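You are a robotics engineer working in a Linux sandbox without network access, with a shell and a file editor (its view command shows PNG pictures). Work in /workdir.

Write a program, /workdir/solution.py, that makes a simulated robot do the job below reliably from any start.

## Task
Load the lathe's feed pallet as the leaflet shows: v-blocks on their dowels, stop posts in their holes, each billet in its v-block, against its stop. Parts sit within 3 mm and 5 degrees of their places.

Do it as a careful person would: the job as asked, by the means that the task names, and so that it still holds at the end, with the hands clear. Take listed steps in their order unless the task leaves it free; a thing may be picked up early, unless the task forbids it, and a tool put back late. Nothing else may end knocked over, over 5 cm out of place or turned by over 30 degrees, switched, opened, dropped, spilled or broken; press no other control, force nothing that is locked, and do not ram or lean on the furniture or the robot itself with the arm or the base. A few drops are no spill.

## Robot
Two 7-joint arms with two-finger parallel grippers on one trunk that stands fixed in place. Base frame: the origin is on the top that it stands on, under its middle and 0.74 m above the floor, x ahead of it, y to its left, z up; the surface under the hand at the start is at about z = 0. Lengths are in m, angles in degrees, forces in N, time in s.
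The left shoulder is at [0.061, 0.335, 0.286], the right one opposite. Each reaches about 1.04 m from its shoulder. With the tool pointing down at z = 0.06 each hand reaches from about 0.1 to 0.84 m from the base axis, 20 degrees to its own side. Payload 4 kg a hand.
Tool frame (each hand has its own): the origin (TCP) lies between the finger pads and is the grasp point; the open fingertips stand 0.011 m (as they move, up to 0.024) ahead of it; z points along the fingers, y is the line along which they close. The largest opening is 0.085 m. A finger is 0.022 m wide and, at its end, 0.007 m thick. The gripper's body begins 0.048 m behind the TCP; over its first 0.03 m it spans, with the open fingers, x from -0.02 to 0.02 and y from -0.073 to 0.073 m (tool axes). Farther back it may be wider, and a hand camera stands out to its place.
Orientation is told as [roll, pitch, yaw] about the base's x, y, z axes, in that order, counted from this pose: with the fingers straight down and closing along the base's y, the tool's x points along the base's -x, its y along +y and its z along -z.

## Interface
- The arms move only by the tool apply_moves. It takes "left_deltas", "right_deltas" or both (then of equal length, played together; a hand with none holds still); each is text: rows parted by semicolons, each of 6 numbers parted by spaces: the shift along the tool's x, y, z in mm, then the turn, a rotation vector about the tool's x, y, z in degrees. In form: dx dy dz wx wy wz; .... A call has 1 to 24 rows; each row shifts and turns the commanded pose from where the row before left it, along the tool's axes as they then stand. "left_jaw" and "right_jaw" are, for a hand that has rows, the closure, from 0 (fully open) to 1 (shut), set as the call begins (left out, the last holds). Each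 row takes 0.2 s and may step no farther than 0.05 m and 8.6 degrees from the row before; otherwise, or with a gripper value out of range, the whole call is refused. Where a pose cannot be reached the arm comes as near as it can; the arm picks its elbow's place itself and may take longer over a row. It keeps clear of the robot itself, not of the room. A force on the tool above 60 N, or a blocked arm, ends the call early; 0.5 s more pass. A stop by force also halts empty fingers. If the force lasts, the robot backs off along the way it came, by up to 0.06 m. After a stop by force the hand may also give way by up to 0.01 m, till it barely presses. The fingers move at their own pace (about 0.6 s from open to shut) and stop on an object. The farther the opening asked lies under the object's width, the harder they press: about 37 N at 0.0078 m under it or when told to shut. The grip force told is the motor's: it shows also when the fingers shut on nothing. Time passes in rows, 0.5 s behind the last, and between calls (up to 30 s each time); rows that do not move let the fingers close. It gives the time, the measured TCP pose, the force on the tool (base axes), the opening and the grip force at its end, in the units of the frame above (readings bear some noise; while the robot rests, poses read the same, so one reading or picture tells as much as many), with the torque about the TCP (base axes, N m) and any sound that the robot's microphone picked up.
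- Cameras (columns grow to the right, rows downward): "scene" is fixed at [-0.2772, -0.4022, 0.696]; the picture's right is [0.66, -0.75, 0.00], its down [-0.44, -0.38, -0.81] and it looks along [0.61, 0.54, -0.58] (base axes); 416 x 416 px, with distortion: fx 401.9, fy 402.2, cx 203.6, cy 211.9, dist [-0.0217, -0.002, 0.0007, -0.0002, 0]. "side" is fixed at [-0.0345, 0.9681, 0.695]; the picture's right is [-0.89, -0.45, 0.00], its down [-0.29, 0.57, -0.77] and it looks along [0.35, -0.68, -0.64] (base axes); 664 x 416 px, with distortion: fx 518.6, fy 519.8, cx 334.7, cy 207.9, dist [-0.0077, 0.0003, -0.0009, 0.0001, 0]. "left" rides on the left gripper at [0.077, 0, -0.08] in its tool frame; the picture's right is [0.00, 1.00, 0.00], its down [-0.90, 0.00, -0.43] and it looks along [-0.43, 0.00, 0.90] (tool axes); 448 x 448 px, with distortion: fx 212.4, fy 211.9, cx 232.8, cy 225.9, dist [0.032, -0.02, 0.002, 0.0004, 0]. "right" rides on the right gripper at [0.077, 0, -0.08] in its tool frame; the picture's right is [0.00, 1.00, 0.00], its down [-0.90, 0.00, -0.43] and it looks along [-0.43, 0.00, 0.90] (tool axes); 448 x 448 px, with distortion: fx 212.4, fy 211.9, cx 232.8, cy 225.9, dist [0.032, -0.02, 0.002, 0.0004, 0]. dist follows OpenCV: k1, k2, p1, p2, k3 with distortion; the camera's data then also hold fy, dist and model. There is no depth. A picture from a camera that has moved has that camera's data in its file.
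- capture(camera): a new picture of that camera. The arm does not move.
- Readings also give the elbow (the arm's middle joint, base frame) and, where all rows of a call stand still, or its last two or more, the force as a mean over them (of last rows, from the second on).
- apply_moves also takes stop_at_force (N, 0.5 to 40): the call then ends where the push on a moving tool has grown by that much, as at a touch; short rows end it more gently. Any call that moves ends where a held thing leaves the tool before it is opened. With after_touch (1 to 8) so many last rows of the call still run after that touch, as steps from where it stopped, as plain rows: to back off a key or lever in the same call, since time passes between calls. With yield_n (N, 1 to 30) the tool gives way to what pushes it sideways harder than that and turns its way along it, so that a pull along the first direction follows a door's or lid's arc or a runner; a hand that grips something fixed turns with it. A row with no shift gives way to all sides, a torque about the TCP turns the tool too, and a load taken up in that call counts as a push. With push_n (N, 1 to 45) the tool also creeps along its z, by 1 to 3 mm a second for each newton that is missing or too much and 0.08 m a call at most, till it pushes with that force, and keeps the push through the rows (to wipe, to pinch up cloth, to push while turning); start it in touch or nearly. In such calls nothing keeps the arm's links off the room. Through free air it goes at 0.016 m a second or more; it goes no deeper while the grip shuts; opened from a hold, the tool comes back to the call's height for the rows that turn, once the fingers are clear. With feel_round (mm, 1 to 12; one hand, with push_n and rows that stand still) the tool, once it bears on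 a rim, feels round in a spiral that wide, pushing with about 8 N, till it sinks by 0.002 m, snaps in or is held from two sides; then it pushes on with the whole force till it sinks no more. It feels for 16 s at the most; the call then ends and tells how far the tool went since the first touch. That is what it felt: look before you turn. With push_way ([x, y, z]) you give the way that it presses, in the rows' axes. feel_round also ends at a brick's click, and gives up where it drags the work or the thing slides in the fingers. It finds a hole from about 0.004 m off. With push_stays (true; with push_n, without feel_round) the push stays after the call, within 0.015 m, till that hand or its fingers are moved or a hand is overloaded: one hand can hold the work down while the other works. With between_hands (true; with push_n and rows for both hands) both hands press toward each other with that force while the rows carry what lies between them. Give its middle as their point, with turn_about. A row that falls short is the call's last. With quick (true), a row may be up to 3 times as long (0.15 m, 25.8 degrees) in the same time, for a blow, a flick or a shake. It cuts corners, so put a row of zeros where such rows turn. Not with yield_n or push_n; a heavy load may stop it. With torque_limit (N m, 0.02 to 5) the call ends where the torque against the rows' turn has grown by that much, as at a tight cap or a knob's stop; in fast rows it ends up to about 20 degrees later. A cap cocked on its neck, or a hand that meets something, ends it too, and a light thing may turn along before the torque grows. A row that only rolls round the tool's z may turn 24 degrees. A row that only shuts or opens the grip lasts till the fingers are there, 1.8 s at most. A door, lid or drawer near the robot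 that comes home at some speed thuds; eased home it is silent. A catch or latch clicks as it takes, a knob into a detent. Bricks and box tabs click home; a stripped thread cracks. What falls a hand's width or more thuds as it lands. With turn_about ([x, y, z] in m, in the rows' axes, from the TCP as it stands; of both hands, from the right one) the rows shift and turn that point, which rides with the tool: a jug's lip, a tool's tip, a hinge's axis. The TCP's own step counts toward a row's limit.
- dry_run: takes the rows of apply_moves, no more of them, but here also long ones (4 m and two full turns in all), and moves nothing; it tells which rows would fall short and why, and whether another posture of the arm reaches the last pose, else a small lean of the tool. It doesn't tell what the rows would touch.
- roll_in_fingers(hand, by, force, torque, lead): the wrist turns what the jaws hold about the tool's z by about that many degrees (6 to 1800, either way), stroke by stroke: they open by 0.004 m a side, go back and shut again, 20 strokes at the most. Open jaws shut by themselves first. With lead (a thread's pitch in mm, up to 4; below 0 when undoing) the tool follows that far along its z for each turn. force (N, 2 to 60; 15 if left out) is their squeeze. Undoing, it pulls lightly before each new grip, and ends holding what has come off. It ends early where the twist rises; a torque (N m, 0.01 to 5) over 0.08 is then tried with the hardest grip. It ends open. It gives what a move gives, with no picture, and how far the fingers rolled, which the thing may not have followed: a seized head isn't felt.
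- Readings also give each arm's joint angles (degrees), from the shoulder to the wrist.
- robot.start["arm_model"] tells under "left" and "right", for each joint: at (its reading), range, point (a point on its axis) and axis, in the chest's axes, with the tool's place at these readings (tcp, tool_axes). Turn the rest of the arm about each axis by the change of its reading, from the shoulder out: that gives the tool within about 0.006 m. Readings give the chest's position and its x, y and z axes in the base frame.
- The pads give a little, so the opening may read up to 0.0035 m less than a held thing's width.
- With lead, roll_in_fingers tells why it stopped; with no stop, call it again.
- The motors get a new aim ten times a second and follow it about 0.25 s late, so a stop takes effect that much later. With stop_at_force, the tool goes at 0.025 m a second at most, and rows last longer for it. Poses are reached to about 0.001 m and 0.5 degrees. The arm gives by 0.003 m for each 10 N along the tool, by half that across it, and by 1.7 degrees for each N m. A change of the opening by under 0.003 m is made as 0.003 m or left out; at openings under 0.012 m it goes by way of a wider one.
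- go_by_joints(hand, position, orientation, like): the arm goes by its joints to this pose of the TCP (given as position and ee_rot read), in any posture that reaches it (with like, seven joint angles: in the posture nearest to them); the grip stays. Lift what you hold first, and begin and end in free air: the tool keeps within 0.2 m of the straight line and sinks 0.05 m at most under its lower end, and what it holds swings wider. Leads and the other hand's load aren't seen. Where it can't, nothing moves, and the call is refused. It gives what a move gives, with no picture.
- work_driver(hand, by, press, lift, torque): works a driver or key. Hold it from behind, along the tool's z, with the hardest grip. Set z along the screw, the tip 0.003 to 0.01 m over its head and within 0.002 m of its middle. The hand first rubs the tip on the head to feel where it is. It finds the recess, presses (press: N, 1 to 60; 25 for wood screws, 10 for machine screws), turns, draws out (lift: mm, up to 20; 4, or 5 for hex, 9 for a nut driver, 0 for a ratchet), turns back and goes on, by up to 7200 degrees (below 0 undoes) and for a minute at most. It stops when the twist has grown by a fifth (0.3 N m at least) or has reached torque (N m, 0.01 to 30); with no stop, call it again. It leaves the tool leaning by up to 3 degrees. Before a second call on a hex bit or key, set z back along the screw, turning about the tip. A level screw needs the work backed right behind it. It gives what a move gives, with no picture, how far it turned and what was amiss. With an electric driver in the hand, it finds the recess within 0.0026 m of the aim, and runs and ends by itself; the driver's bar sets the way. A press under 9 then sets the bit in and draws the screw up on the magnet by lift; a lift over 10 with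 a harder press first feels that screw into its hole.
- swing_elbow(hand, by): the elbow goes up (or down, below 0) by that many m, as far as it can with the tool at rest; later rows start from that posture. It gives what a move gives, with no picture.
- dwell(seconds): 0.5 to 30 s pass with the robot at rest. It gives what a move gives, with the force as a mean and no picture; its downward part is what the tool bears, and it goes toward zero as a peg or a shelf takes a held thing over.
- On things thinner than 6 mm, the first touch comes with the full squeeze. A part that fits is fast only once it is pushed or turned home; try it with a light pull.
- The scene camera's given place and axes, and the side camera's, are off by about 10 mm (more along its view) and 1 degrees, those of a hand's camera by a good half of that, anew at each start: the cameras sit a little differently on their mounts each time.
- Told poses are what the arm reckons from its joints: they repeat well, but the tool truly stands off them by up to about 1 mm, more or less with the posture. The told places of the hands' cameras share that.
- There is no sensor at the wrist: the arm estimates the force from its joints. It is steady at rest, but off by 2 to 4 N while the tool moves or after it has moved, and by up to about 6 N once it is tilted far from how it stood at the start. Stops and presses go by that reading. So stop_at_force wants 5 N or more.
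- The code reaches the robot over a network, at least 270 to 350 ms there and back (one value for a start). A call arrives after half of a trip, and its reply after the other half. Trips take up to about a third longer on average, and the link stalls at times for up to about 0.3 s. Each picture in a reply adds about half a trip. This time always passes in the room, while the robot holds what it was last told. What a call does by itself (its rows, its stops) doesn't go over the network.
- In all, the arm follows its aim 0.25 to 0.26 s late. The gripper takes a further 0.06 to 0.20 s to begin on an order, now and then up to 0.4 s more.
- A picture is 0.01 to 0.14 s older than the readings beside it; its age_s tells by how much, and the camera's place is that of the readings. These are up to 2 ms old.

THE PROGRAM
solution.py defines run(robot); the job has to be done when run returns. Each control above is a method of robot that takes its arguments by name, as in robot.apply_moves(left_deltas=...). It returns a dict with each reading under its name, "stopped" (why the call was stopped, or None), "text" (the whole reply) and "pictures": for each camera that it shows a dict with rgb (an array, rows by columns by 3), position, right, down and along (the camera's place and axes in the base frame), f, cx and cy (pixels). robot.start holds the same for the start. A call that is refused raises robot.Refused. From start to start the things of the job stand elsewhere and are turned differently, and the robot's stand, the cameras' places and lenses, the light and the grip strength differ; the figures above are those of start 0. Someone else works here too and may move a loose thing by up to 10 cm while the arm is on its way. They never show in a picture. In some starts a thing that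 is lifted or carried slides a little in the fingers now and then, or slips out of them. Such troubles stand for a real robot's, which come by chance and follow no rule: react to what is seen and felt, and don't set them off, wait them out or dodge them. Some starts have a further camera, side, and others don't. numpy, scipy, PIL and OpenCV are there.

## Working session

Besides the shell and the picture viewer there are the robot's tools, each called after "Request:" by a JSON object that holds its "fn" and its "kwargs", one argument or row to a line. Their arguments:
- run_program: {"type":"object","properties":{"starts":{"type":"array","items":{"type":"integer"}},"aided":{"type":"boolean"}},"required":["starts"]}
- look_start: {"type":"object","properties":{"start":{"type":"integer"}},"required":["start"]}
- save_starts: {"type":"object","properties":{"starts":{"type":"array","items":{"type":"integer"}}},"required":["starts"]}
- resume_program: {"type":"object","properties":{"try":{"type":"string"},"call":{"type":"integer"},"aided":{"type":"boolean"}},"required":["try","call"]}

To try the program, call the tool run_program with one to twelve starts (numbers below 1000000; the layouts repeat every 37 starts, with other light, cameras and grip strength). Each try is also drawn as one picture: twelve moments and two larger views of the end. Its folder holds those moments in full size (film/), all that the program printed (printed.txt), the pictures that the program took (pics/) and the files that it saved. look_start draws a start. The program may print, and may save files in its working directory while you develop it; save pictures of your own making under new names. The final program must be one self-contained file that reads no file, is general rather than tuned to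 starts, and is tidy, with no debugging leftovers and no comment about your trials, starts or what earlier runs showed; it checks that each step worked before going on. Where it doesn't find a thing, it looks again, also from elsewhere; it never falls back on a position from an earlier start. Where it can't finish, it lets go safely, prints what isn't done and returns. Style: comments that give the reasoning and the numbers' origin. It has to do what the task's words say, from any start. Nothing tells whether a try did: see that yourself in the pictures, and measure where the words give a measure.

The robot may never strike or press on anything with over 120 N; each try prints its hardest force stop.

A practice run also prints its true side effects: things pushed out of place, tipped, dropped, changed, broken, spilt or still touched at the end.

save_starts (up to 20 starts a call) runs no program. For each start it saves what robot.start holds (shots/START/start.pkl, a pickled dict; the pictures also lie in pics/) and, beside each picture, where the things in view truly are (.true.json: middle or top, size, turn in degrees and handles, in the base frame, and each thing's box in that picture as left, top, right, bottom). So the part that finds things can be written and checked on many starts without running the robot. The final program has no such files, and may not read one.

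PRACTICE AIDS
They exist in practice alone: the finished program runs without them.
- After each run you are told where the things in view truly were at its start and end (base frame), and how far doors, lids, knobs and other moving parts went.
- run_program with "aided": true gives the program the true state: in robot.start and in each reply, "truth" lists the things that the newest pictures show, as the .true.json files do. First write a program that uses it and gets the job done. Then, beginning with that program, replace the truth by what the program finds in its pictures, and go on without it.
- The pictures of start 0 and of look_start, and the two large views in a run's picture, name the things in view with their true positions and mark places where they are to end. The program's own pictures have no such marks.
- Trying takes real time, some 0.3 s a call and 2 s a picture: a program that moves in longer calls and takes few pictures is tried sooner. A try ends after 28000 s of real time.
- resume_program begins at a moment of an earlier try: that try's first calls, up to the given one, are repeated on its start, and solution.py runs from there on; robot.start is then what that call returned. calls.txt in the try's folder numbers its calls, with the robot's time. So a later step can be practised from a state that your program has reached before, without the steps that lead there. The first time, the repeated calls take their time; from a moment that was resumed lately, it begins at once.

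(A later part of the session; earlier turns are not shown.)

```bash
cd /workdir; cat dev/parts/f1_search.py dev/parts/f2_parts.py
```

```text
# ------------------------------------------------------------------- finding

# Ranges of log(red/green), log(green/blue) and log(brightness), each counted from the bench
# top's own, which takes out the light and the camera's colour cast.  Bare metal mirrors the
# grey bench, so it is told by its stripes instead: by how it differs from its surroundings.
COLOURS = {
    "pallet": ((-0.12, 0.08), (-0.25, -0.04), (-1.3, -0.1)),        # bluer than the shadow round it
    "wood": ((0.12, 0.45), (0.15, 0.6), (-0.6, 0.7)),
    "blue": ((-1.2, -0.22), (-1.2, -0.28), (-2, 2)),
    "green": ((-1.5, -0.35), (0.2, 1.0), (-2, 2)),
    "red": ((0.6, 2.0), (-0.2, 0.3), (-2, 2)),
    "yellow": ((-0.05, 0.45), (0.6, 3.0), (-2, 2)),
    "white": ((-0.08, 0.08), (-0.08, 0.1), (0.2, 2)),
    "brass": ((-0.02, 0.4), (0.35, 2.0), (-2, 2)),
    "copper": ((0.28, 0.8), (0.15, 0.7), (-2, 2)),
    "nylon": ((-0.06, 0.1), (-0.04, 0.16), (0.25, 2)),
    "aluminium": ((-0.09, 0.09), (-0.12, 0.08), (-1, 2)),
    "steel": ((-0.12, 0.09), (-0.2, 0.06), (-1.2, 1)),
}
BARE_METAL = ("aluminium", "steel")


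class Map:
    """Pictures laid onto a level plane, so that things show in their true size and from all sides at once.

    The plane cuts a thing that lies as in rest.  An area is a level frame and the half
    lengths of a rectangle about its origin.  Each cell is the mean of what the views show there.
    """

    cell = 0.004
    blank = 0.02        # the weight of an empty view in that mean; a steep one from 0.25 weighs 4

    def __init__(self, thing, rest, views, area, others):
        self.thing, self.shape, self.rest = thing, thing.shape, rest
        self.frame = area[0] @ shift(-area[1], -area[2], 0)
        xs, ys = np.meshgrid(*(np.arange(0, 2 * half, self.cell) for half in area[1:]))
        height = self.height()
        points = carry(self.frame, np.c_[xs.ravel(), ys.ravel(), np.full(xs.size, height)])
        total, cover = 0, self.blank
        for view in views:
            local = carry(inv(view.eye), points)
            uv = view.pixels(local).reshape(*xs.shape, 2)
            # near and steep sight counts most
            weight = (view.eye[2, 3] - height) ** 2 / norm(local, axis=1) ** 3 * (local[:, 2] > 0.02)
            weight = weight.reshape(xs.shape) * sample(view.open_pixels(others), uv)
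            total, cover = total + weight * self.read(sample(view.rgb, uv), weight > 0, view.camera), cover + weight
        self.layers = (total / cover).astype(np.float32)

    def height(self):
        return carry(self.rest, self.shape.middle)[2]

    def colour_fit(self, rgb, camera):
        """From 0 to 1, how far each cell has the thing's colour; and its brightness over the bench's."""
        low, high = np.array(COLOURS[self.thing.colour]).T
        tone = tones(rgb) - camera.bench
        tone[rgb.min(2) > 235] = (0, 0, 0.5)        # where the picture burns out, it is white
        return np.clip(0.5 + np.minimum(tone - low, high - tone) / (0.05, 0.05, 0.15), 0, 1).prod(2), tone[..., 2]

    def footprint(self, pose):
        half = int(self.shape.radius / self.cell) + 8
        inside = np.zeros((2 * half + 1, 2 * half + 1), np.uint8)
        for solid in self.shape.solids:
            corners = (solid - self.shape.middle) @ pose[:2, :3].T / self.cell + half
            cv2.fillConvexPoly(inside, cv2.convexHull(np.rint(corners).astype(np.int32)), 1)
        return inside

    def match(self, pose):
        """Near 1 where the map shows the thing so placed; 0 on an even ground."""
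        pose = inv(self.frame) @ pose
        centre = tuple(carry(pose, self.shape.middle)[:2] / self.cell)
        return sum(float((cv2.getRectSubPix(layer, weights.shape, centre) * weights).sum())
                   for layer, weights in zip(self.layers, self.stencil(pose)))

    def spots(self, count):
        """The poses that match best, turned any way."""
        turns = [turn(yaw * Z) @ self.rest for yaw in np.arange(0, 180, 4 if self.shape.radius > 0.1 else 10)]
        matches = np.array([sum(cv2.filter2D(layer, -1, weights, borderType=cv2.BORDER_CONSTANT)
                                for layer, weights in zip(self.layers, self.stencil(pose))) for pose in turns])
        best = matches.max(0)
        tops = np.argwhere((best == maximum_filter(best, round(0.036 / self.cell)))
                           & (best > max(0.12, 0.6 * best.max())))
        spots = []
        for row, column in sorted(tops, key=lambda top: -best[tuple(top)])[:count]:
            pose = turns[matches[:, row, column].argmax()]
            x, y, _ = carry(pose, self.shape.middle)
            spots.append(self.frame @ shift(column * self.cell - x, row * self.cell - y, 0) @ pose)
        return spots


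class ColourMap(Map):
    """Tells, from 0 to 1, how far the views agree that a cell has the thing's colour."""

    least = 0.22        # the score of chance edges on a good match

    def read(self, rgb, seen, camera):
        fits, brightness = self.colour_fit(rgb, camera)
        if self.thing.colour in BARE_METAL:
            level = np.where(seen, np.clip(128 + 80 * brightness, 0, 255), 128).astype(np.uint8)
            above = (level.astype(float) - cv2.medianBlur(level, 25)) / 80
            # a shadow is only dark; metal has a highlight within its width
            fits *= np.clip(abs(above) / 0.15 - 0.3, 0, 1) * np.clip(maximum_filter(fits * above, 7) / 0.2, 0, 1)
        return fits[None]

    def stencil(self, pose):
        """Weights that average over the footprint, less the average over a band round it."""
        inside = self.footprint(pose)
        band = cv2.dilate(inside, np.ones((9, 9))) - cv2.dilate(inside, np.ones((3, 3)))
        return [inside / inside.sum() - band / band.sum()]


class OutlineMap(Map):
    """Tells where edges run, and which way.  It finds round metal things that take on the look of the ground."""

    blank = 2           # any clutter has edges, so a single view counts for less
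    least = 0.15

    @property
    def cell(self):
        return self.shape.barrel[0] / 6

    def height(self):
        """The outline is sharpest at the axis of a lying thing, and at the head of a standing one."""
        return carry(self.rest, np.outer(self.shape.barrel[1:], Z))[:, 2].max()

    @staticmethod
    def edges(image):
        """Edges as vectors up to 1 long, at twice their angle: so it is all one which side is brighter."""
        slope = np.atleast_3d(cv2.Sobel(image, -1, 1, 0) + 1j * cv2.Sobel(image, -1, 0, 1)) / 8
        field = (slope ** 2).sum(2) / ((abs(slope) ** 2).sum(2) + 0.05 ** 2)    # 0.05 is well over the grain
        return np.array([field.real, field.imag])

    def read(self, rgb, seen, camera):
        return np.r_[self.edges(np.log(rgb + 20)), [1 - self.colour_fit(rgb, camera)[0]]]

    def stencil(self, pose):
        """Weights that average along the footprint's outline.  A wrong colour within it counts against it."""
        inside = self.footprint(pose)
        field = self.edges(cv2.GaussianBlur(inside / np.float32(2), (0, 0), 0.7))
        return [*field / norm(field, axis=0).sum(), -0.3 * inside / inside.sum()]


def tones(rgb):
    red, green, blue = np.moveaxis(np.log(rgb + 4), -1, 0)
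    return np.stack([red - green, green - blue, (red + green + blue) / 3], axis=-1)


def bench_tones(views):
    """The tones of the bench top: it fills most of the ground before the robot."""
    points = box(np.arange(0.05, 0.6, 0.02), np.arange(-0.25, 0.5, 0.02), (0,))
    seen = np.vstack([tones(sample(v.rgb, v.project(points[v.sees(points)])[None]))[0] for v in views])
    return np.median(seen[(cdist(seen[::10], seen) < 0.1).sum(1).argsort()[-20:] * 10], axis=0)


def best_views(views, shape, pose, others, count, least=0.2):
    """The views that show most of a thing, and largest."""
    points = carry(pose, shape.probes)
    worth = [v.sees(points, others).mean() ** 3 / norm(v.eye[:3, 3] - pose[:3, 3]) for v in views]
    return [views[k] for k in np.argsort(worth)[::-1][:count] if worth[k] > least]


def search(thing, views, area, others, rests, doubt, sift=lambda pose, support: True, rough=False, by=ColourMap):
    """Where a thing most likely is, by a kind of map and by its edges together: (score, pose or None).

    rests are the ways it may lie, each with the turns that its footprint cannot tell apart.
    The score is the edges' support times the map's match.  Rough views, from cameras not yet calibrated,
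    disagree by up to 20 mm: the edges of only one are fitted, and the map is read where they agree.
    """
    best = (by.least, None)
    for rest, yaws in rests:
        level = carry(rest, thing.shape.middle)[2]
        taller = [(shape, T) for shape, T in others if carry(T, shape.corners)[:, 2].max() > level]
        ground = by(thing, rest, views, area, taller)
        for spot in ground.spots(6):        # two billets give up to four patches as white as the white block
            near = best_views(views, thing.shape, spot, others, 1 if rough else 3)
            pivot = shift(carry(spot, thing.shape.middle))
            for yaw in yaws if near else ():
                pose, support = fit_pose(near, thing.shape, pivot @ turn(yaw * Z) @ inv(pivot) @ spot, doubt, others)
                if sift(pose, support):
                    best = max(best, (support * ground.match(spot if rough else pose), pose), key=lambda fit: fit[0])
    return best


# ------------------------------------------------------- the parts and places

class Thing:
    """Something that is looked for: its shape, its colour and where it is."""

    def __init__(self, name, colour, shape, rests):
        self.name, self.colour, self.shape = name, colour, shape
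        self.rests = rests      # how it may lie on the bench, the usual way first; see search()
        self.pose = None        # in the base frame; None while it is not known


class Part(Thing):
    """A thing that goes onto the pallet."""

    step = 0            # of the leaflet
    depth = 0.010       # how far past the centre of a hold the fingertips go
    lead = 0.0          # how far over its seat it first meets the pallet
    doubt = ()          # how far off a found pose may be, along and about the base's axes
    holds = ()          # (centre, closing direction, width, cost)
    spins = ()          # turns that leave it looking the same
    faint = 0.5         # the least support with which it shows where it is expected
    maps = [ColourMap]  # how it is looked for, in turn
    stands = []         # rests at fixed heights, in which it may also be found

    def __init__(self, name, colour, shape, rests, station, y, z):
        super().__init__(name, colour, shape, rests)
        self.station = station
        self.place = shift(PITCH * (station - 2), y, PLATE_TOP + z)     # on the pallet
        self.held = self.done = self.fallen = False
        self.last_seen = None       # a point near which to look when the pose is lost
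        self.last_rest = None       # the pose that it was taken from, or lost from
        self.tries = 0
        self.failures = []          # (side, tool pose) of grips that did not work

    def lying(self, vector):
        """Turned by a rotation vector and set on the bench."""
        return shift(0, 0, -carry(turn(vector), self.shape.corners)[:, 2].min()) @ turn(vector)

    def normal(self, pose):
        """The same pose, told in the way that the holds expect."""
        return pose

    def offset(self, seat):
        """How far it is from a seat: distance and angle."""
        angle = min(apart(self.pose, seat @ spin)[1] for spin in self.spins)
        return norm(carry(self.pose, self.shape.middle) - carry(seat, self.shape.middle)), angle


class Block(Part):
    step, lead, doubt = 1, DOWEL_TOP - PLATE_TOP, (0.004, 0.004, 0.001, 0, 0, 12)
    spins = (np.eye(4), turn(180 * Z))
    # By its sides; by the ends of its body, in the middle or at one cheek; by its lugs.
    holds = ((GROOVE * Z, X, 0.048, 0), (0.018 * Z, Y, 0.040, 2), ((0.016, 0, 0.023), Y, 0.040, 5),
             ((-0.016, 0, 0.023), Y, 0.040, 5), (0.005 * Z, Y, 0.074, 8))

    def __init__(self, station, colour, height):
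        super().__init__(f"{colour} v-block", colour, block_shape(height), [], station, BLOCK_Y, 0)
        half, whole = range(0, 180, 60), range(0, 360, 60)
        self.rests = [(np.eye(4), half), (self.lying(90 * Y), whole),
                      (self.lying(180 * Y), half), (self.lying(126 * X), whole)]


class Round(Part):
    """A part that is round about its z."""

    def normal(self, pose):
        return pose @ turn(heading(-pose[2, :2]) * Z) if abs(pose[2, 2]) < 0.8 else pose     # x points down

    def offset(self, seat):
        cosine = max(self.pose[:3, 2] @ (seat @ spin)[:3, 2] for spin in self.spins)
        return super().offset(seat)[0], np.degrees(np.arccos(np.clip(cosine, -1, 1)))

    def end_holds(self):
        """Lying against something, it can only be taken by its ends, with the fingers set off to the free side."""
        length = self.shape.high[2] - self.shape.low[2]
        return [(self.shape.middle + off * Y, Z, length, 3 + abs(off) / 0.004)
                for off in (0, 0.005, -0.005, 0.008, -0.008) if length < 0.082]


class Post(Round):
    step, lead, doubt = 2, SPIGOT, (0.003, 0.003, 0.001, 1, 1, 0)
    faint = 0.38        # it mirrors the rack and the bench
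    maps = [OutlineMap]
    # Dropped, it often lands upright: in a hole or on the bench (12 to 19 mm up), or on the rack or the pallet.
    stands = [(shift(height * Z), (0,)) for height in (0.016, 0.030)]
    spins = [turn(a * Z) for a in range(0, 360, 30)]

    def __init__(self, station, hole):
        super().__init__(f"stop post {station + 1}", "steel", post_shape(), [], station, hole, 0)
        self.rests = [(self.lying(90 * Y), (0, 180))]
        # Upright, by its upper half from any side; lying, wherever there is room.
        self.holds = [(height * Z, turn(a * Z)[:3, 0], 2 * POST_RADIUS, cost)
                      for a in range(0, 180, 30) for height, cost in ((0.039, 0), (0.028, 1))]
        self.holds += [(height * Z, Y, 2 * POST_RADIUS, 3) for height in (0.047, 0.016, 0.005)] + self.end_holds()


class Billet(Round):
    lead, doubt = 0.008, (0.004, 0.004, 0.004, 6, 6, 4)
    faint = 0.43        # aluminium mirrors a grey bench
    maps = [ColourMap, OutlineMap]
    spins = [turn(flip * X) @ turn(roll * Z) for flip in (0, 180) for roll in (0, 18, -18)]

    def __init__(self, station, metal, length, diameter, hole, block_height):
        axis = GROOVE + diameter / np.sqrt(2)       # its height in the 90 degree groove
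        super().__init__(f"{metal} billet", metal, billet_shape(length, diameter), [],
                         station, hole - POST_RADIUS - length / 2, axis)
        self.place = self.place @ turn(90 * Z) @ turn(90 * Y)
        self.length, self.diameter = length, diameter
        self.step = 3 if hole == FAR_HOLE else 4
        self.depth = min(self.depth, axis - block_height - 0.001)       # the fingertips must clear the block
        self.rests = [(shift(0.005 * Z) @ self.lying(90 * Y), (0,))]    # on the bench, or 10 mm up on its rack
        # Metal billets weigh 0.5 kg and tip in the pads unless held near the middle; nylon weighs a third of that.
        offsets = (0, 0.012, -0.012) + ((0.03, -0.03, 0.048, -0.048) if metal == "nylon" else ())
        self.holds = [(along * Z, turn(roll * Z)[:3, 1], diameter, np.sqrt(abs(along) / 0.002) + abs(roll) / 10)
                      for along in offsets for roll in (0, 18, -18)] + self.end_holds()


def make_parts():
    parts = []
    for station, (colour, height, metal, length, diameter) in enumerate(PLAN):
        hole = FAR_HOLE if length > 0.1 else NEAR_HOLE
        parts += [Block(station, colour, height), Post(station, hole),
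                  Billet(station, metal, length, diameter, hole, height)]
    return sorted(parts, key=lambda part: part.step)


RACK, LEAFLET = rack_shape(), leaflet_shape()

# The robot's own columns and the foot of its camera pole, as the hand cameras show them.
ROBOT = [(Shape(drum(0.05, 0, 0.34)), shift(0.06, y, 0)) for y in (-0.33, 0.33)]
ROBOT.append((Shape(drum(0.055, 0, 0.16)), np.eye(4)))

# The post rack is screwed to the bench, so the bench is told from it, with x toward the wall.
BENCH_TOP = (shift(-0.12, 0, 0), 0.40, 0.59)
WALL = Shape(box((0.32, 0.5), (-2, 2), (0, 1.5)))
BILLET_RACK = Shape(box((-0.24, 0.07), (-0.34, -0.28), (0, 0.008)))
```

```bash
cd /workdir; cat dev/parts/g_plan.py dev/parts/h_scene.py
```

```text
# ------------------------------------------------------------------ planning

PAD_HALF = 0.011        # half a finger's width
LEANS = (0, *(sign * lean for lean in (8, 16, 24, 30, 36, 42, 48, 55) for sign in (1, -1)))
HOVER = 0.06            # height over a grip or a seat at which free moves end

# A way to take hold of a part: the tool's pose, the gap on the part and the gap on the way to it.  The
# part then goes to its place, or aside to be taken anew, or is only dragged by the shut fingertips.
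Move = namedtuple("Move", "cost side tool width opening aside drag", defaults=(np.inf,) + (None,) * 6)


def raised(T, height):
    return shift(0, 0, height) @ T


def backed(T, distance):
    """The tool drawn back between its pads, as nearly straight up as they allow."""
    return shift(distance * unit(Z - T[2, 1] * T[:3, 1])) @ T


def hand_points(T, gap):
    return carry(T, hand_shape(round(gap * 1000)).skin)


def effort(side, T):
    """How little a tool pose is liked: upright and well within reach is best."""
    lean = np.degrees(np.arccos(np.clip(-T[2, 2], -1, 1)))
    if lean > 65:
        return np.inf
    worst = max(strain(side, T), strain(side, raised(T, HOVER)))
    return (lean / 25) ** 2 + 2 * worst ** 2 if worst < 1 else np.inf


def crowding(side, T, width, opening, obstacles, least=0.0005):
    """A cost for little room round the hand as it comes, grips and leaves; infinite where it would touch."""
    if clearance(link_points(side, T), obstacles, 0.08) < 0.07:
        return np.inf
    closed = hand_points(T, width)
    if closed[:, 2].min() < least or clearance(closed, obstacles, 0.003) < least:
        return np.inf
    points = np.vstack([hand_points(backed(T, h), opening) for h in (0, 0.012, 0.03, HOVER)])
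    room = clearance(points, obstacles, 0.006)
    if min(room, points[:, 2].min()) < least:
        return np.inf
    # The robot keeps the hand farther from its own columns than it needs to, and may stop short there.
    return (0.006 - room) / 0.004 + 5 * (clearance(hand_points(T, OPEN), ROBOT) < 0.012)


def grasps(part, pose):
    """(cost, tool pose, width) for the ways to hold a part that lies at pose."""
    floor = max(0, carry(pose, part.shape.corners)[:, 2].min())
    for centre, across, width, cost in part.holds:
        centre, across = carry(pose, centre), pose[:3, :3] @ across
        if abs(across[2]) > 0.45:
            continue
        down = unit(across[2] * across - Z)
        deepest = min(part.depth, centre[2] - floor - 0.003 - abs(across[2]) * (width / 2 + 0.012))
        for (depth, extra), lean, sign in itertools.product(((deepest, 0), (deepest / 2, 1)), LEANS, (1, -1)):
            if depth < 0.0015:
                continue
            # The pads' lowest corner lies depth under the centre, and the centre
            # lies in the middle of the span of the pads that reaches below it.
            fingers = turn(lean * across)[:3, :3] @ down
            sine, cosine = abs(np.sin(np.radians(lean))), np.cos(np.radians(lean))
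            span = min(2 * PAD_HALF, depth / max(sine, 1e-6))
            bite = (depth - span / 2 * sine) / cosine
            low_side = np.sign(lean) * np.cross(fingers, across)
            T = shift(centre - (fingertip(width) - bite) * fingers - (PAD_HALF - span / 2) * low_side)
            T[:3, :3] = np.c_[np.cross(sign * across, fingers), sign * across, fingers]
            yield cost + extra + (2 * PAD_HALF - span) / 0.010, T, width


def best_put(side, part, grip, width, seats, obstacles, limit=np.inf, least=0.0005):
    """The cheapest way to set a held part on one of seats, (cost, pose): cost and the part's pose."""
    options = [(cost + effort(side, seat @ spin @ inv(grip)), seat @ spin)
               for cost, seat in seats for spin in part.spins]
    best = (np.inf, None)
    for cost, pose in sorted(options, key=lambda o: o[0]):
        if cost >= min(limit, best[0]):
            break
        cost += crowding(side, pose @ inv(grip), width, min(width + 0.008, OPEN), obstacles, least)
        if cost < best[0]:
            best = (cost, pose)
    return best


def best_move(part, pose, seats, obstacles, handicap, limit=np.inf):
    """The cheapest Move under a limit that takes a part from pose to one of seats, or anywhere if they are None.

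    obstacles are given for each side; handicap(side, tool pose) is an added cost.
    """
    options = [(cost + handicap(side, T) + effort(side, T), side, T, width)
               for cost, T, width in grasps(part, pose) for side in SHOULDER]
    best = Move()
    for cost, side, T, width in sorted(options, key=lambda o: o[0]):
        if cost >= limit:
            break
        if clearance(hand_points(T, width + 0.003), [(part.shape, pose)], 0.001) < 0:
            continue
        extra, opening = min((extra + crowding(side, T, width, opening, obstacles[side]), opening)
                             for extra, opening in enumerate(np.minimum((width + 0.016, width + 0.007), OPEN)))
        cost += extra
        if seats and cost < limit:
            cost += best_put(side, part, inv(T) @ pose, width, seats, obstacles[side], limit - cost)[0]
        if cost < limit:
            best, limit = Move(cost, side, T, width, opening), cost
    return best


def resting_on(part, T):
    """The tool raised from T till its shut fingertips stand 2 mm over a part's top, or over its groove."""
    fingers, heights = carry(T, finger_shape(0).skin), np.arange(0, 0.06, 0.001)
    swept = fingers[fingers[:, 2] < fingers[:, 2].min() + 0.03] + heights[:, None, None] * Z
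    gaps = part.shape.distance(carry(inv(part.pose), swept.reshape(-1, 3))).reshape(len(heights), -1)
    return raised(T, heights[gaps.min(1) < 0].max(initial=0) + 0.002)


def ways_out(part, obstacles):
    """(cost, shift) for ways along the bench to where the fingers can get round a part, without rolling it."""
    points = carry(raised(part.pose, 0.004), part.shape.skin)
    for angle in heading(part.pose[:3, 2]) + np.arange(0, 360, 180 if isinstance(part, Round) else 30):
        for length in (0.04, 0.07, 0.10):
            way = length * turn(angle * Z)[:3, 0]
            if clearance(np.vstack([points + k * way for k in (0.2, 0.4, 0.6, 0.8, 1)]), obstacles["left"]) < -0.001:
                break
            grip = best_move(part, shift(way) @ part.pose, None, obstacles, lambda *_: 0, 12)
            if grip.side:
                yield 20 * length + grip.cost, way


def best_drag(part, obstacles, handicap):
    """The cheapest Move that draws a part out of a tight place, with the shut fingertips pressed on it."""
    middle = carry(part.pose, part.shape.middle)
    leans = [0 * X] + [lean * turn(a * Z)[:3, 0] for lean, step in ((15, 45), (30, 20), (38, 10), (46, 8), (53, 8))
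                       for a in range(0, 360, step)]
    tools = [turn(lean) @ turn(spin * Z) @ DOWN for lean in leans for spin in range(0, 360, 20)]
    tools = [shift(middle - fingertip(0) * tool[:3, 2]) @ tool for tool in tools]
    best, ways = Move(), sorted(ways_out(part, obstacles), key=lambda o: o[0])
    for side, T in itertools.product(SHOULDER, tools if ways else ()):
        if effort(side, T) < best.cost:
            T = resting_on(part, T)
            cost = handicap(side, T) + effort(side, T) + 4 * crowding(side, T, 0, 0, obstacles[side])
            for extra, way in ways:
                hindrance = (effort(side, U) + crowding(side, U, 0, 0, obstacles[side], 0.002)
                             for U in (shift(k * way) @ T for k in (0.2, 0.5, 1)))
                if cost + extra < best.cost and sum(hindrance) < np.inf:
                    best = Move(cost + extra, side, T, 0, 0, drag=way)
    return best


def route(arm, goal, obstacles, gap):
    """Poses from where the arm is to goal, at the lowest level that is clear; None if there is none."""
    side = arm.side
    cloud = hand_shape(round(gap * 1000)).skin
    if arm.load:
        cloud = np.vstack([cloud, carry(arm.grip, arm.load.shape.skin)])

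    def room(T):
        points = carry(T, cloud)
        return min(points[:, 2].min(), clearance(points, obstacles, 0.02),
                   clearance(link_points(side, T), obstacles, 0.08) - 0.06)

    # Near its two ends a path may be as tight, and as near the joints' limits, as the ends are.
    ends = [(T[:3, 3], room(T) - 0.002) for T in (arm.aim, goal)]
    limit = max(1, strain(side, arm.aim) + 0.1)

    def free(T, margin):
        need = min([margin] + [least + 0.15 * norm((T[:3, 3] - at)[:2]) for at, least in ends])
        return strain(side, T) <= limit and room(T) >= need

    def lift(polar, level):
        """At the edge of its reach the arm has to draw in as it rises."""
        polar = np.r_[polar[:2], level, polar[3:]]
        while polar[0] > 0.5 and strain(side, from_polar(side, polar)) > limit - 0.05:
            polar[0] -= 0.005
        return polar

    start, end = to_polar(side, arm.aim), to_polar(side, goal)
    levels = (0, 0.11, 0.14, 0.18, 0.24, 0.33, 0.40)
    for margin, level, radius in itertools.product((0.018, 0.010), levels, (None, 0.36, 0.5)):
        lifted = [lift(p, level) if level > p[2] else p for p in (start, end)]
        detour = [np.r_[radius, p[1:]] for p in lifted] if radius else []
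        poses = polar_path(side, [start, lifted[0], *detour, lifted[1], end], 0.03)
        if all(free(T, margin) for T in poses):
            return poses or [goal]
    return None


# ----------------------------------------------------------------- the scene

SURE = 0.5      # a support well over the 0.3 that stray edges give by chance
ANY_WAY = (0.004, 0.004, 0.005, 8, 8, 10)       # the doubt about a part that has fallen


def fitting_doubt(part, views):
    """A single view cannot tell the height: a shiny part's highlights look like its edges from farther off."""
    doubt = ANY_WAY if part.fallen else part.doubt
    return doubt if len(views) > 1 else np.minimum(doubt, (1, 1, 0.001, 3, 3, 90))


class Scene:
    """Where everything is, as far as the pictures have shown it."""

    def __init__(self):
        self.pallet = Thing("pallet", "pallet", pallet_shape(), [(np.eye(4), (0, 180))])
        self.rack = Thing("post rack", "wood", full_rack_shape(), [(np.eye(4), (0,))])
        self.parts = make_parts()
        self.bench = None                               # its top, as an area
        self.fixtures = list(ROBOT)
        self.backdrop = []                              # fixtures that hide no part

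    def sights(self, *without):
        """What may hide a thing, or be mistaken for it."""
        return self.fixtures + [(thing.shape, thing.pose) for thing in (self.pallet, *self.parts)
                                if thing.pose is not None and thing not in without]

    def obstacles(self, *without):
        return self.backdrop + self.sights(*without)

    def beside_wall(self, side):
        return clearance(SHOULDER[side][None], [(WALL, self.rack.pose)], 1) < UPPER_ARM

    def parking(self, side):
        """Where an idle hand waits: out on its own side, as far as the wall allows."""
        for bearing in (60, 30, 0, -15):
            T = from_polar(side, (0.34, MIRROR[side] * bearing, 0.40, 0, 0, 180))
            if clearance(np.vstack([hand_points(T, OPEN), link_points(side, T)]), self.backdrop, 0.1) > 0.075:
                break
        return T

    def barriers(self, side, *without):
        """All that an arm has to keep clear of."""
        return self.obstacles(*without) + arm_body(OTHER[side], self.parking(OTHER[side]))

    def seat(self, part):
        return self.pallet.pose @ part.place

    def set_pallet(self, pose):
        for part in self.parts:
            if part.done:
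                part.pose = pose @ inv(self.pallet.pose) @ part.pose
        self.pallet.pose = pose

    def find_fixtures(self, views):
        """Pallet and rack, roughly: until the cameras are calibrated, each is fitted to one view."""
        area = (shift(0.35, 0, 0), 0.65, 0.75)          # all that is within reach
        for thing in (self.pallet, self.rack):
            if thing.pose is None:
                doubt = (0.006, 0.006, 0.008, 0.5, 0.5, 2)
                pose = search(thing, views, area, self.sights(), thing.rests, doubt, rough=True)[1]
                if pose is None:
                    return False
                thing.pose = shift(*pose[:2, 3], 0) @ turn(heading(pose[:3, 0]) * Z)
            area = (thing.pose, 0.5, 0.5)               # farther off stand the racks of other benches
        if carry(inv(self.rack.pose), self.pallet.pose[:3, 3])[0] > 0:      # the pallet lies before the rack
            self.rack.pose = self.rack.pose @ turn(180 * Z)
        self.furnish([self.rack.pose @ shift(0.065, y, 0) for y in (-0.11, 0.12)])
        return True

    def furnish(self, leaflets):
        frame = self.rack.pose
        self.bench = (frame @ BENCH_TOP[0], *BENCH_TOP[1:])
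        self.fixtures = ROBOT + [(RACK, frame)] + [(LEAFLET, pose) for pose in leaflets]
        self.backdrop = [(WALL, frame), (BILLET_RACK, frame)]

    def refine_fixtures(self, views):
        """The rack with its posts, and the leaflet, which stands some 0.09 behind it."""
        near = best_views(views, self.rack.shape, self.rack.pose, (), 4)
        frame = self.rack.pose = fit_pose(near, self.rack.shape, self.rack.pose, (0.006, 0.006, 0, 0, 0, 2))[0]
        for post, y in zip([part for part in self.parts if isinstance(part, Post)], RACK_HOLES):
            post.pose = frame @ shift(0, y, RACK_TOP)
        near = best_views(views, LEAFLET, frame @ shift(0.09, 0.05, 0), (), 6, 0)
        pose, support = max((fit_pose(near, LEAFLET, frame @ shift(0.09, y, 0), (0.015, 0.02, 0, 0, 0, 2), axes=frame)
                             for y in np.arange(-0.15, 0.16, 0.05)), key=lambda fit: fit[1])
        self.furnish([pose] if support > SURE else [T for shape, T in self.fixtures if shape is LEAFLET])

    def possible(self, part, pose, slack=0.007):
        """Whether a part so placed keeps out of the bench and the pallet, within the error of far views."""
        middle = carry(pose, part.shape.middle)
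        room = min(middle[2], clearance(middle[None], [(self.pallet.shape, self.pallet.pose)]))
        return room > min(part.shape.high - part.shape.low) / 2 - slack

    def lodged(self, part, pose):
        """Whether a fallen part could lie so: on something, and not in it but for a post's spigot."""
        def room(points):
            points = carry(pose, points)
            return min(points[:, 2].min(), clearance(points, self.obstacles(part)))

        bulk = part.shape.skins[0] if isinstance(part, Post) and pose[2, 2] > 0.9 else part.shape.skin
        return room(bulk) > -0.005 and room(part.shape.skin) < 0.008

    def find(self, part, views, area):
        """Search an area for a part.  One that has fallen may lie any way up, and on other things."""
        def sift(pose, support):
            return self.lodged(part, pose) if part.fallen else support > part.faint and self.possible(part, pose)

        rests, others = part.rests[:1], self.sights(part)
        if part.fallen:
            rests = [(raised(rest, level * PLATE_TOP), yaws) for level in range(3) for rest, yaws in part.rests]
            others = self.sights(part, self.pallet)
        for kind in part.maps:
            pose = search(part, views, area, others, rests + part.stands, fitting_doubt(part, views), sift, by=kind)[1]
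            if pose is None:
                continue
            part.pose = part.normal(raised(pose, max(0, -carry(pose, part.shape.corners)[:, 2].min())))
            # A fallen part may be leaning, so its support is judged only after measuring.
            if (not part.fallen or len(views) < 2
                    or self.measure(part, best_views(views, part.shape, pose, others, 3, 0)) > part.faint):
                return True
            part.pose = None
        return False

    def find_all(self, views):
        """Search anew for the loose blocks and billets, those with the most telling colours first."""
        loose = [part for part in self.parts if not (part.done or part.held or isinstance(part, Post))]
        for part in loose:
            if part.pose is not None:
                self.lose(part)
        for part in sorted(loose, key=lambda part: list(COLOURS).index(part.colour)):
            self.find(part, views, self.bench)

    def measure(self, part, views):
        """Measure a loose part; returns the support.  In doubt, also try it higher, lower, leaning and reversed."""
        best = self.refit(part, views, fitting_doubt(part, views))
        for _ in range(2 if part.fallen or best < 0.6 else 0):
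            pivot, start = shift(carry(part.pose, part.shape.middle)), part.pose
            level = [axis for axis in start[:3, :3].T if abs(axis[2]) < 0.6]
            changes = [shift(0.012 * Z), shift(-0.012 * Z), turn(180 * Z), turn(180 * level[0])]
            for change in changes + [turn(tilt * axis) for axis in level for tilt in (-22, 22)]:
                pose, support = fit_pose(views, part.shape, pivot @ change @ inv(pivot) @ start, ANY_WAY,
                                         self.sights(part))
                if support > best + 0.03 and self.lodged(part, pose):
                    part.pose, best = part.normal(pose), support
            if part.pose is start:
                break
        return best

    def refit(self, part, views, doubt):
        """Measure a part again where it is thought to be.  Returns the support."""
        pose, support = fit_pose(views, part.shape, part.pose, doubt, self.sights(part))
        if not self.possible(part, pose, 0.003):
            return 0
        if support > part.faint:
            part.pose = part.normal(pose)
        return support

    def lose(self, part):
        part.last_seen, part.last_rest = carry(part.pose, part.shape.middle), part.pose
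        part.pose, part.done = None, False

    def tell_apart(self, billet, diameter):
        """In bright light aluminium and nylon look alike; the diameter that the fingers felt tells which it is."""
        for other in self.parts:
            if (isinstance(other, Billet) and not other.done and other.length == billet.length
                    and abs(other.diameter - diameter) < 0.001):
                billet.pose, other.pose = other.pose, billet.pose
                return True
        return False

    def showing(self, part, view):
        """The support that a view gives to a part within 15 mm of where it is thought to be."""
        fits = [fit_pose([view], part.shape, part.pose, doubt, self.sights(part))
                for doubt in (fitting_doubt(part, [view]), ANY_WAY)]
        return max(support * (part.offset(pose)[0] < 0.015) for pose, support in fits)

    def check(self, part, view):
        """Whether a loose part is still there.  If not, it is searched for: it may have been moved by 0.1.

        A billet that was moved along its axis still fits its old place fairly well, so the places are compared.
        """
        start, support = part.pose, self.showing(part, view)
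        if support > (0.8 if isinstance(part, Billet) else part.faint):
            return True
        self.lose(part)
        found = self.find(part, [view], (shift(*part.last_seen[:2], 0), 0.15, 0.15))
        moved = found and part.offset(start)[0] > 0.008 and self.showing(part, view) > support + 0.03
        if moved or support <= part.faint:
            return False
        part.pose = start
        return True

    def check_round(self, point, view, but):
        """Follow the blocks and billets that lie near a point and in full view, in case one was moved."""
        for part in self.parts:
            if part is but or part.pose is None or part.done or isinstance(part, Post):
                continue
            points = carry(part.pose, part.shape.probes)
            if norm(points.mean(0) - point) < 0.16 and view.sees(points, self.sights(part)).mean() > 0.85:
                if not self.check(part, view) and part.pose is None:
                    part.pose = part.last_rest      # it stays an obstacle till it is seen elsewhere

    def check_pallet(self, view, held=()):
        """Measure the pallet again, and search for it if it has been moved.  Returns whether it was seen."""
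        pallet = self.pallet
        pose, support = fit_pose([view], pallet.shape, pallet.pose, (0.003, 0.003, 0.001, 0, 0, 0.7),
                                 [*self.sights(pallet), *held])
        if support < SURE:
            pose = search(pallet, [view], (pallet.pose, 0.34, 0.24), [*self.fixtures, *held], pallet.rests,
                          (0.008, 0.008, 0.001, 0, 0, 2))[1]
        if pose is not None:
            self.set_pallet(pose)
        return pose is not None

    def stop_gap(self, billet, views, guess):
        """How far a billet in its groove is from its stop, and the support.  The groove fixes all else."""
        seat = self.seat(billet)
        pose, support = fit_pose(views, billet.shape, seat @ shift(-guess * Z), (0.0004, 0.0004, 0.003, 0.3, 0.3, 0),
                                 self.sights(billet, self.pallet), axes=seat)
        return -(inv(seat) @ pose)[2, 3], support

    def seated(self, part, views):
        """Whether a part is seen in its place.

        A block or post that is not on its dowels or in its hole stands over 10 mm
        too high.  A billet may lie anywhere along its groove; 3 mm are allowed.
        """
        if self.refit(part, views, (0.002, 0.002, 0.002, 2, 2, 2)) < 0.45:
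            return False
        distance, angle = part.offset(self.seat(part))
        near = distance < 0.006 and angle < 6
        return near and (not isinstance(part, Billet) or abs(self.stop_gap(part, views, 0)[0]) < 0.0018)

    def grid(self, step, margin):
        frame, *halves = self.bench
        xs, ys = (np.linspace(margin - half, half - margin, round(2 * (half - margin) / step) + 1) for half in halves)
        return carry(frame, box(xs, ys, (0,)))

    def spare_seats(self, part):
        """(cost, pose) on free patches of the bench, where a part can be set down and taken anew."""
        obstacles, points, spots = self.obstacles(part), self.grid(0.03, 0.10), {}
        tight = 60 * (0.12 - np.array([clearance(point[None] + 0.004 * Z, obstacles, 0.12) for point in points]))
        awkward = np.array([abs(norm((points - shoulder)[:, :2], axis=1) - 0.48) for shoulder in SHOULDER.values()])
        for costs in tight + 8 * awkward + 3 * awkward[::-1]:       # the two best patches for each arm
            for _ in range(2):
                best = costs.argmin()
                spots[best] = costs[best]
                costs[norm(points - points[best], axis=1) < 0.1] = np.inf
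        seats = []
        rests = [turn(twist(part.place)[3:])] + [rest for rest, _ in part.rests]
        for rest in {tuple(rest[2, :3].round(2)): rest for rest in rests}.values():
            upright = rest[2, :3] @ part.place[2, :3]       # 1 as on the pallet, 0 on its side
            rest = raised(rest, -carry(rest, part.shape.corners)[:, 2].min())
            seats += [(cost + 8 * (1 - upright), shift(points[k]) @ turn(yaw * Z) @ rest)
                      for k, cost in spots.items() for yaw in range(0, 360, 45) if upright > -0.1]
        return seats
```

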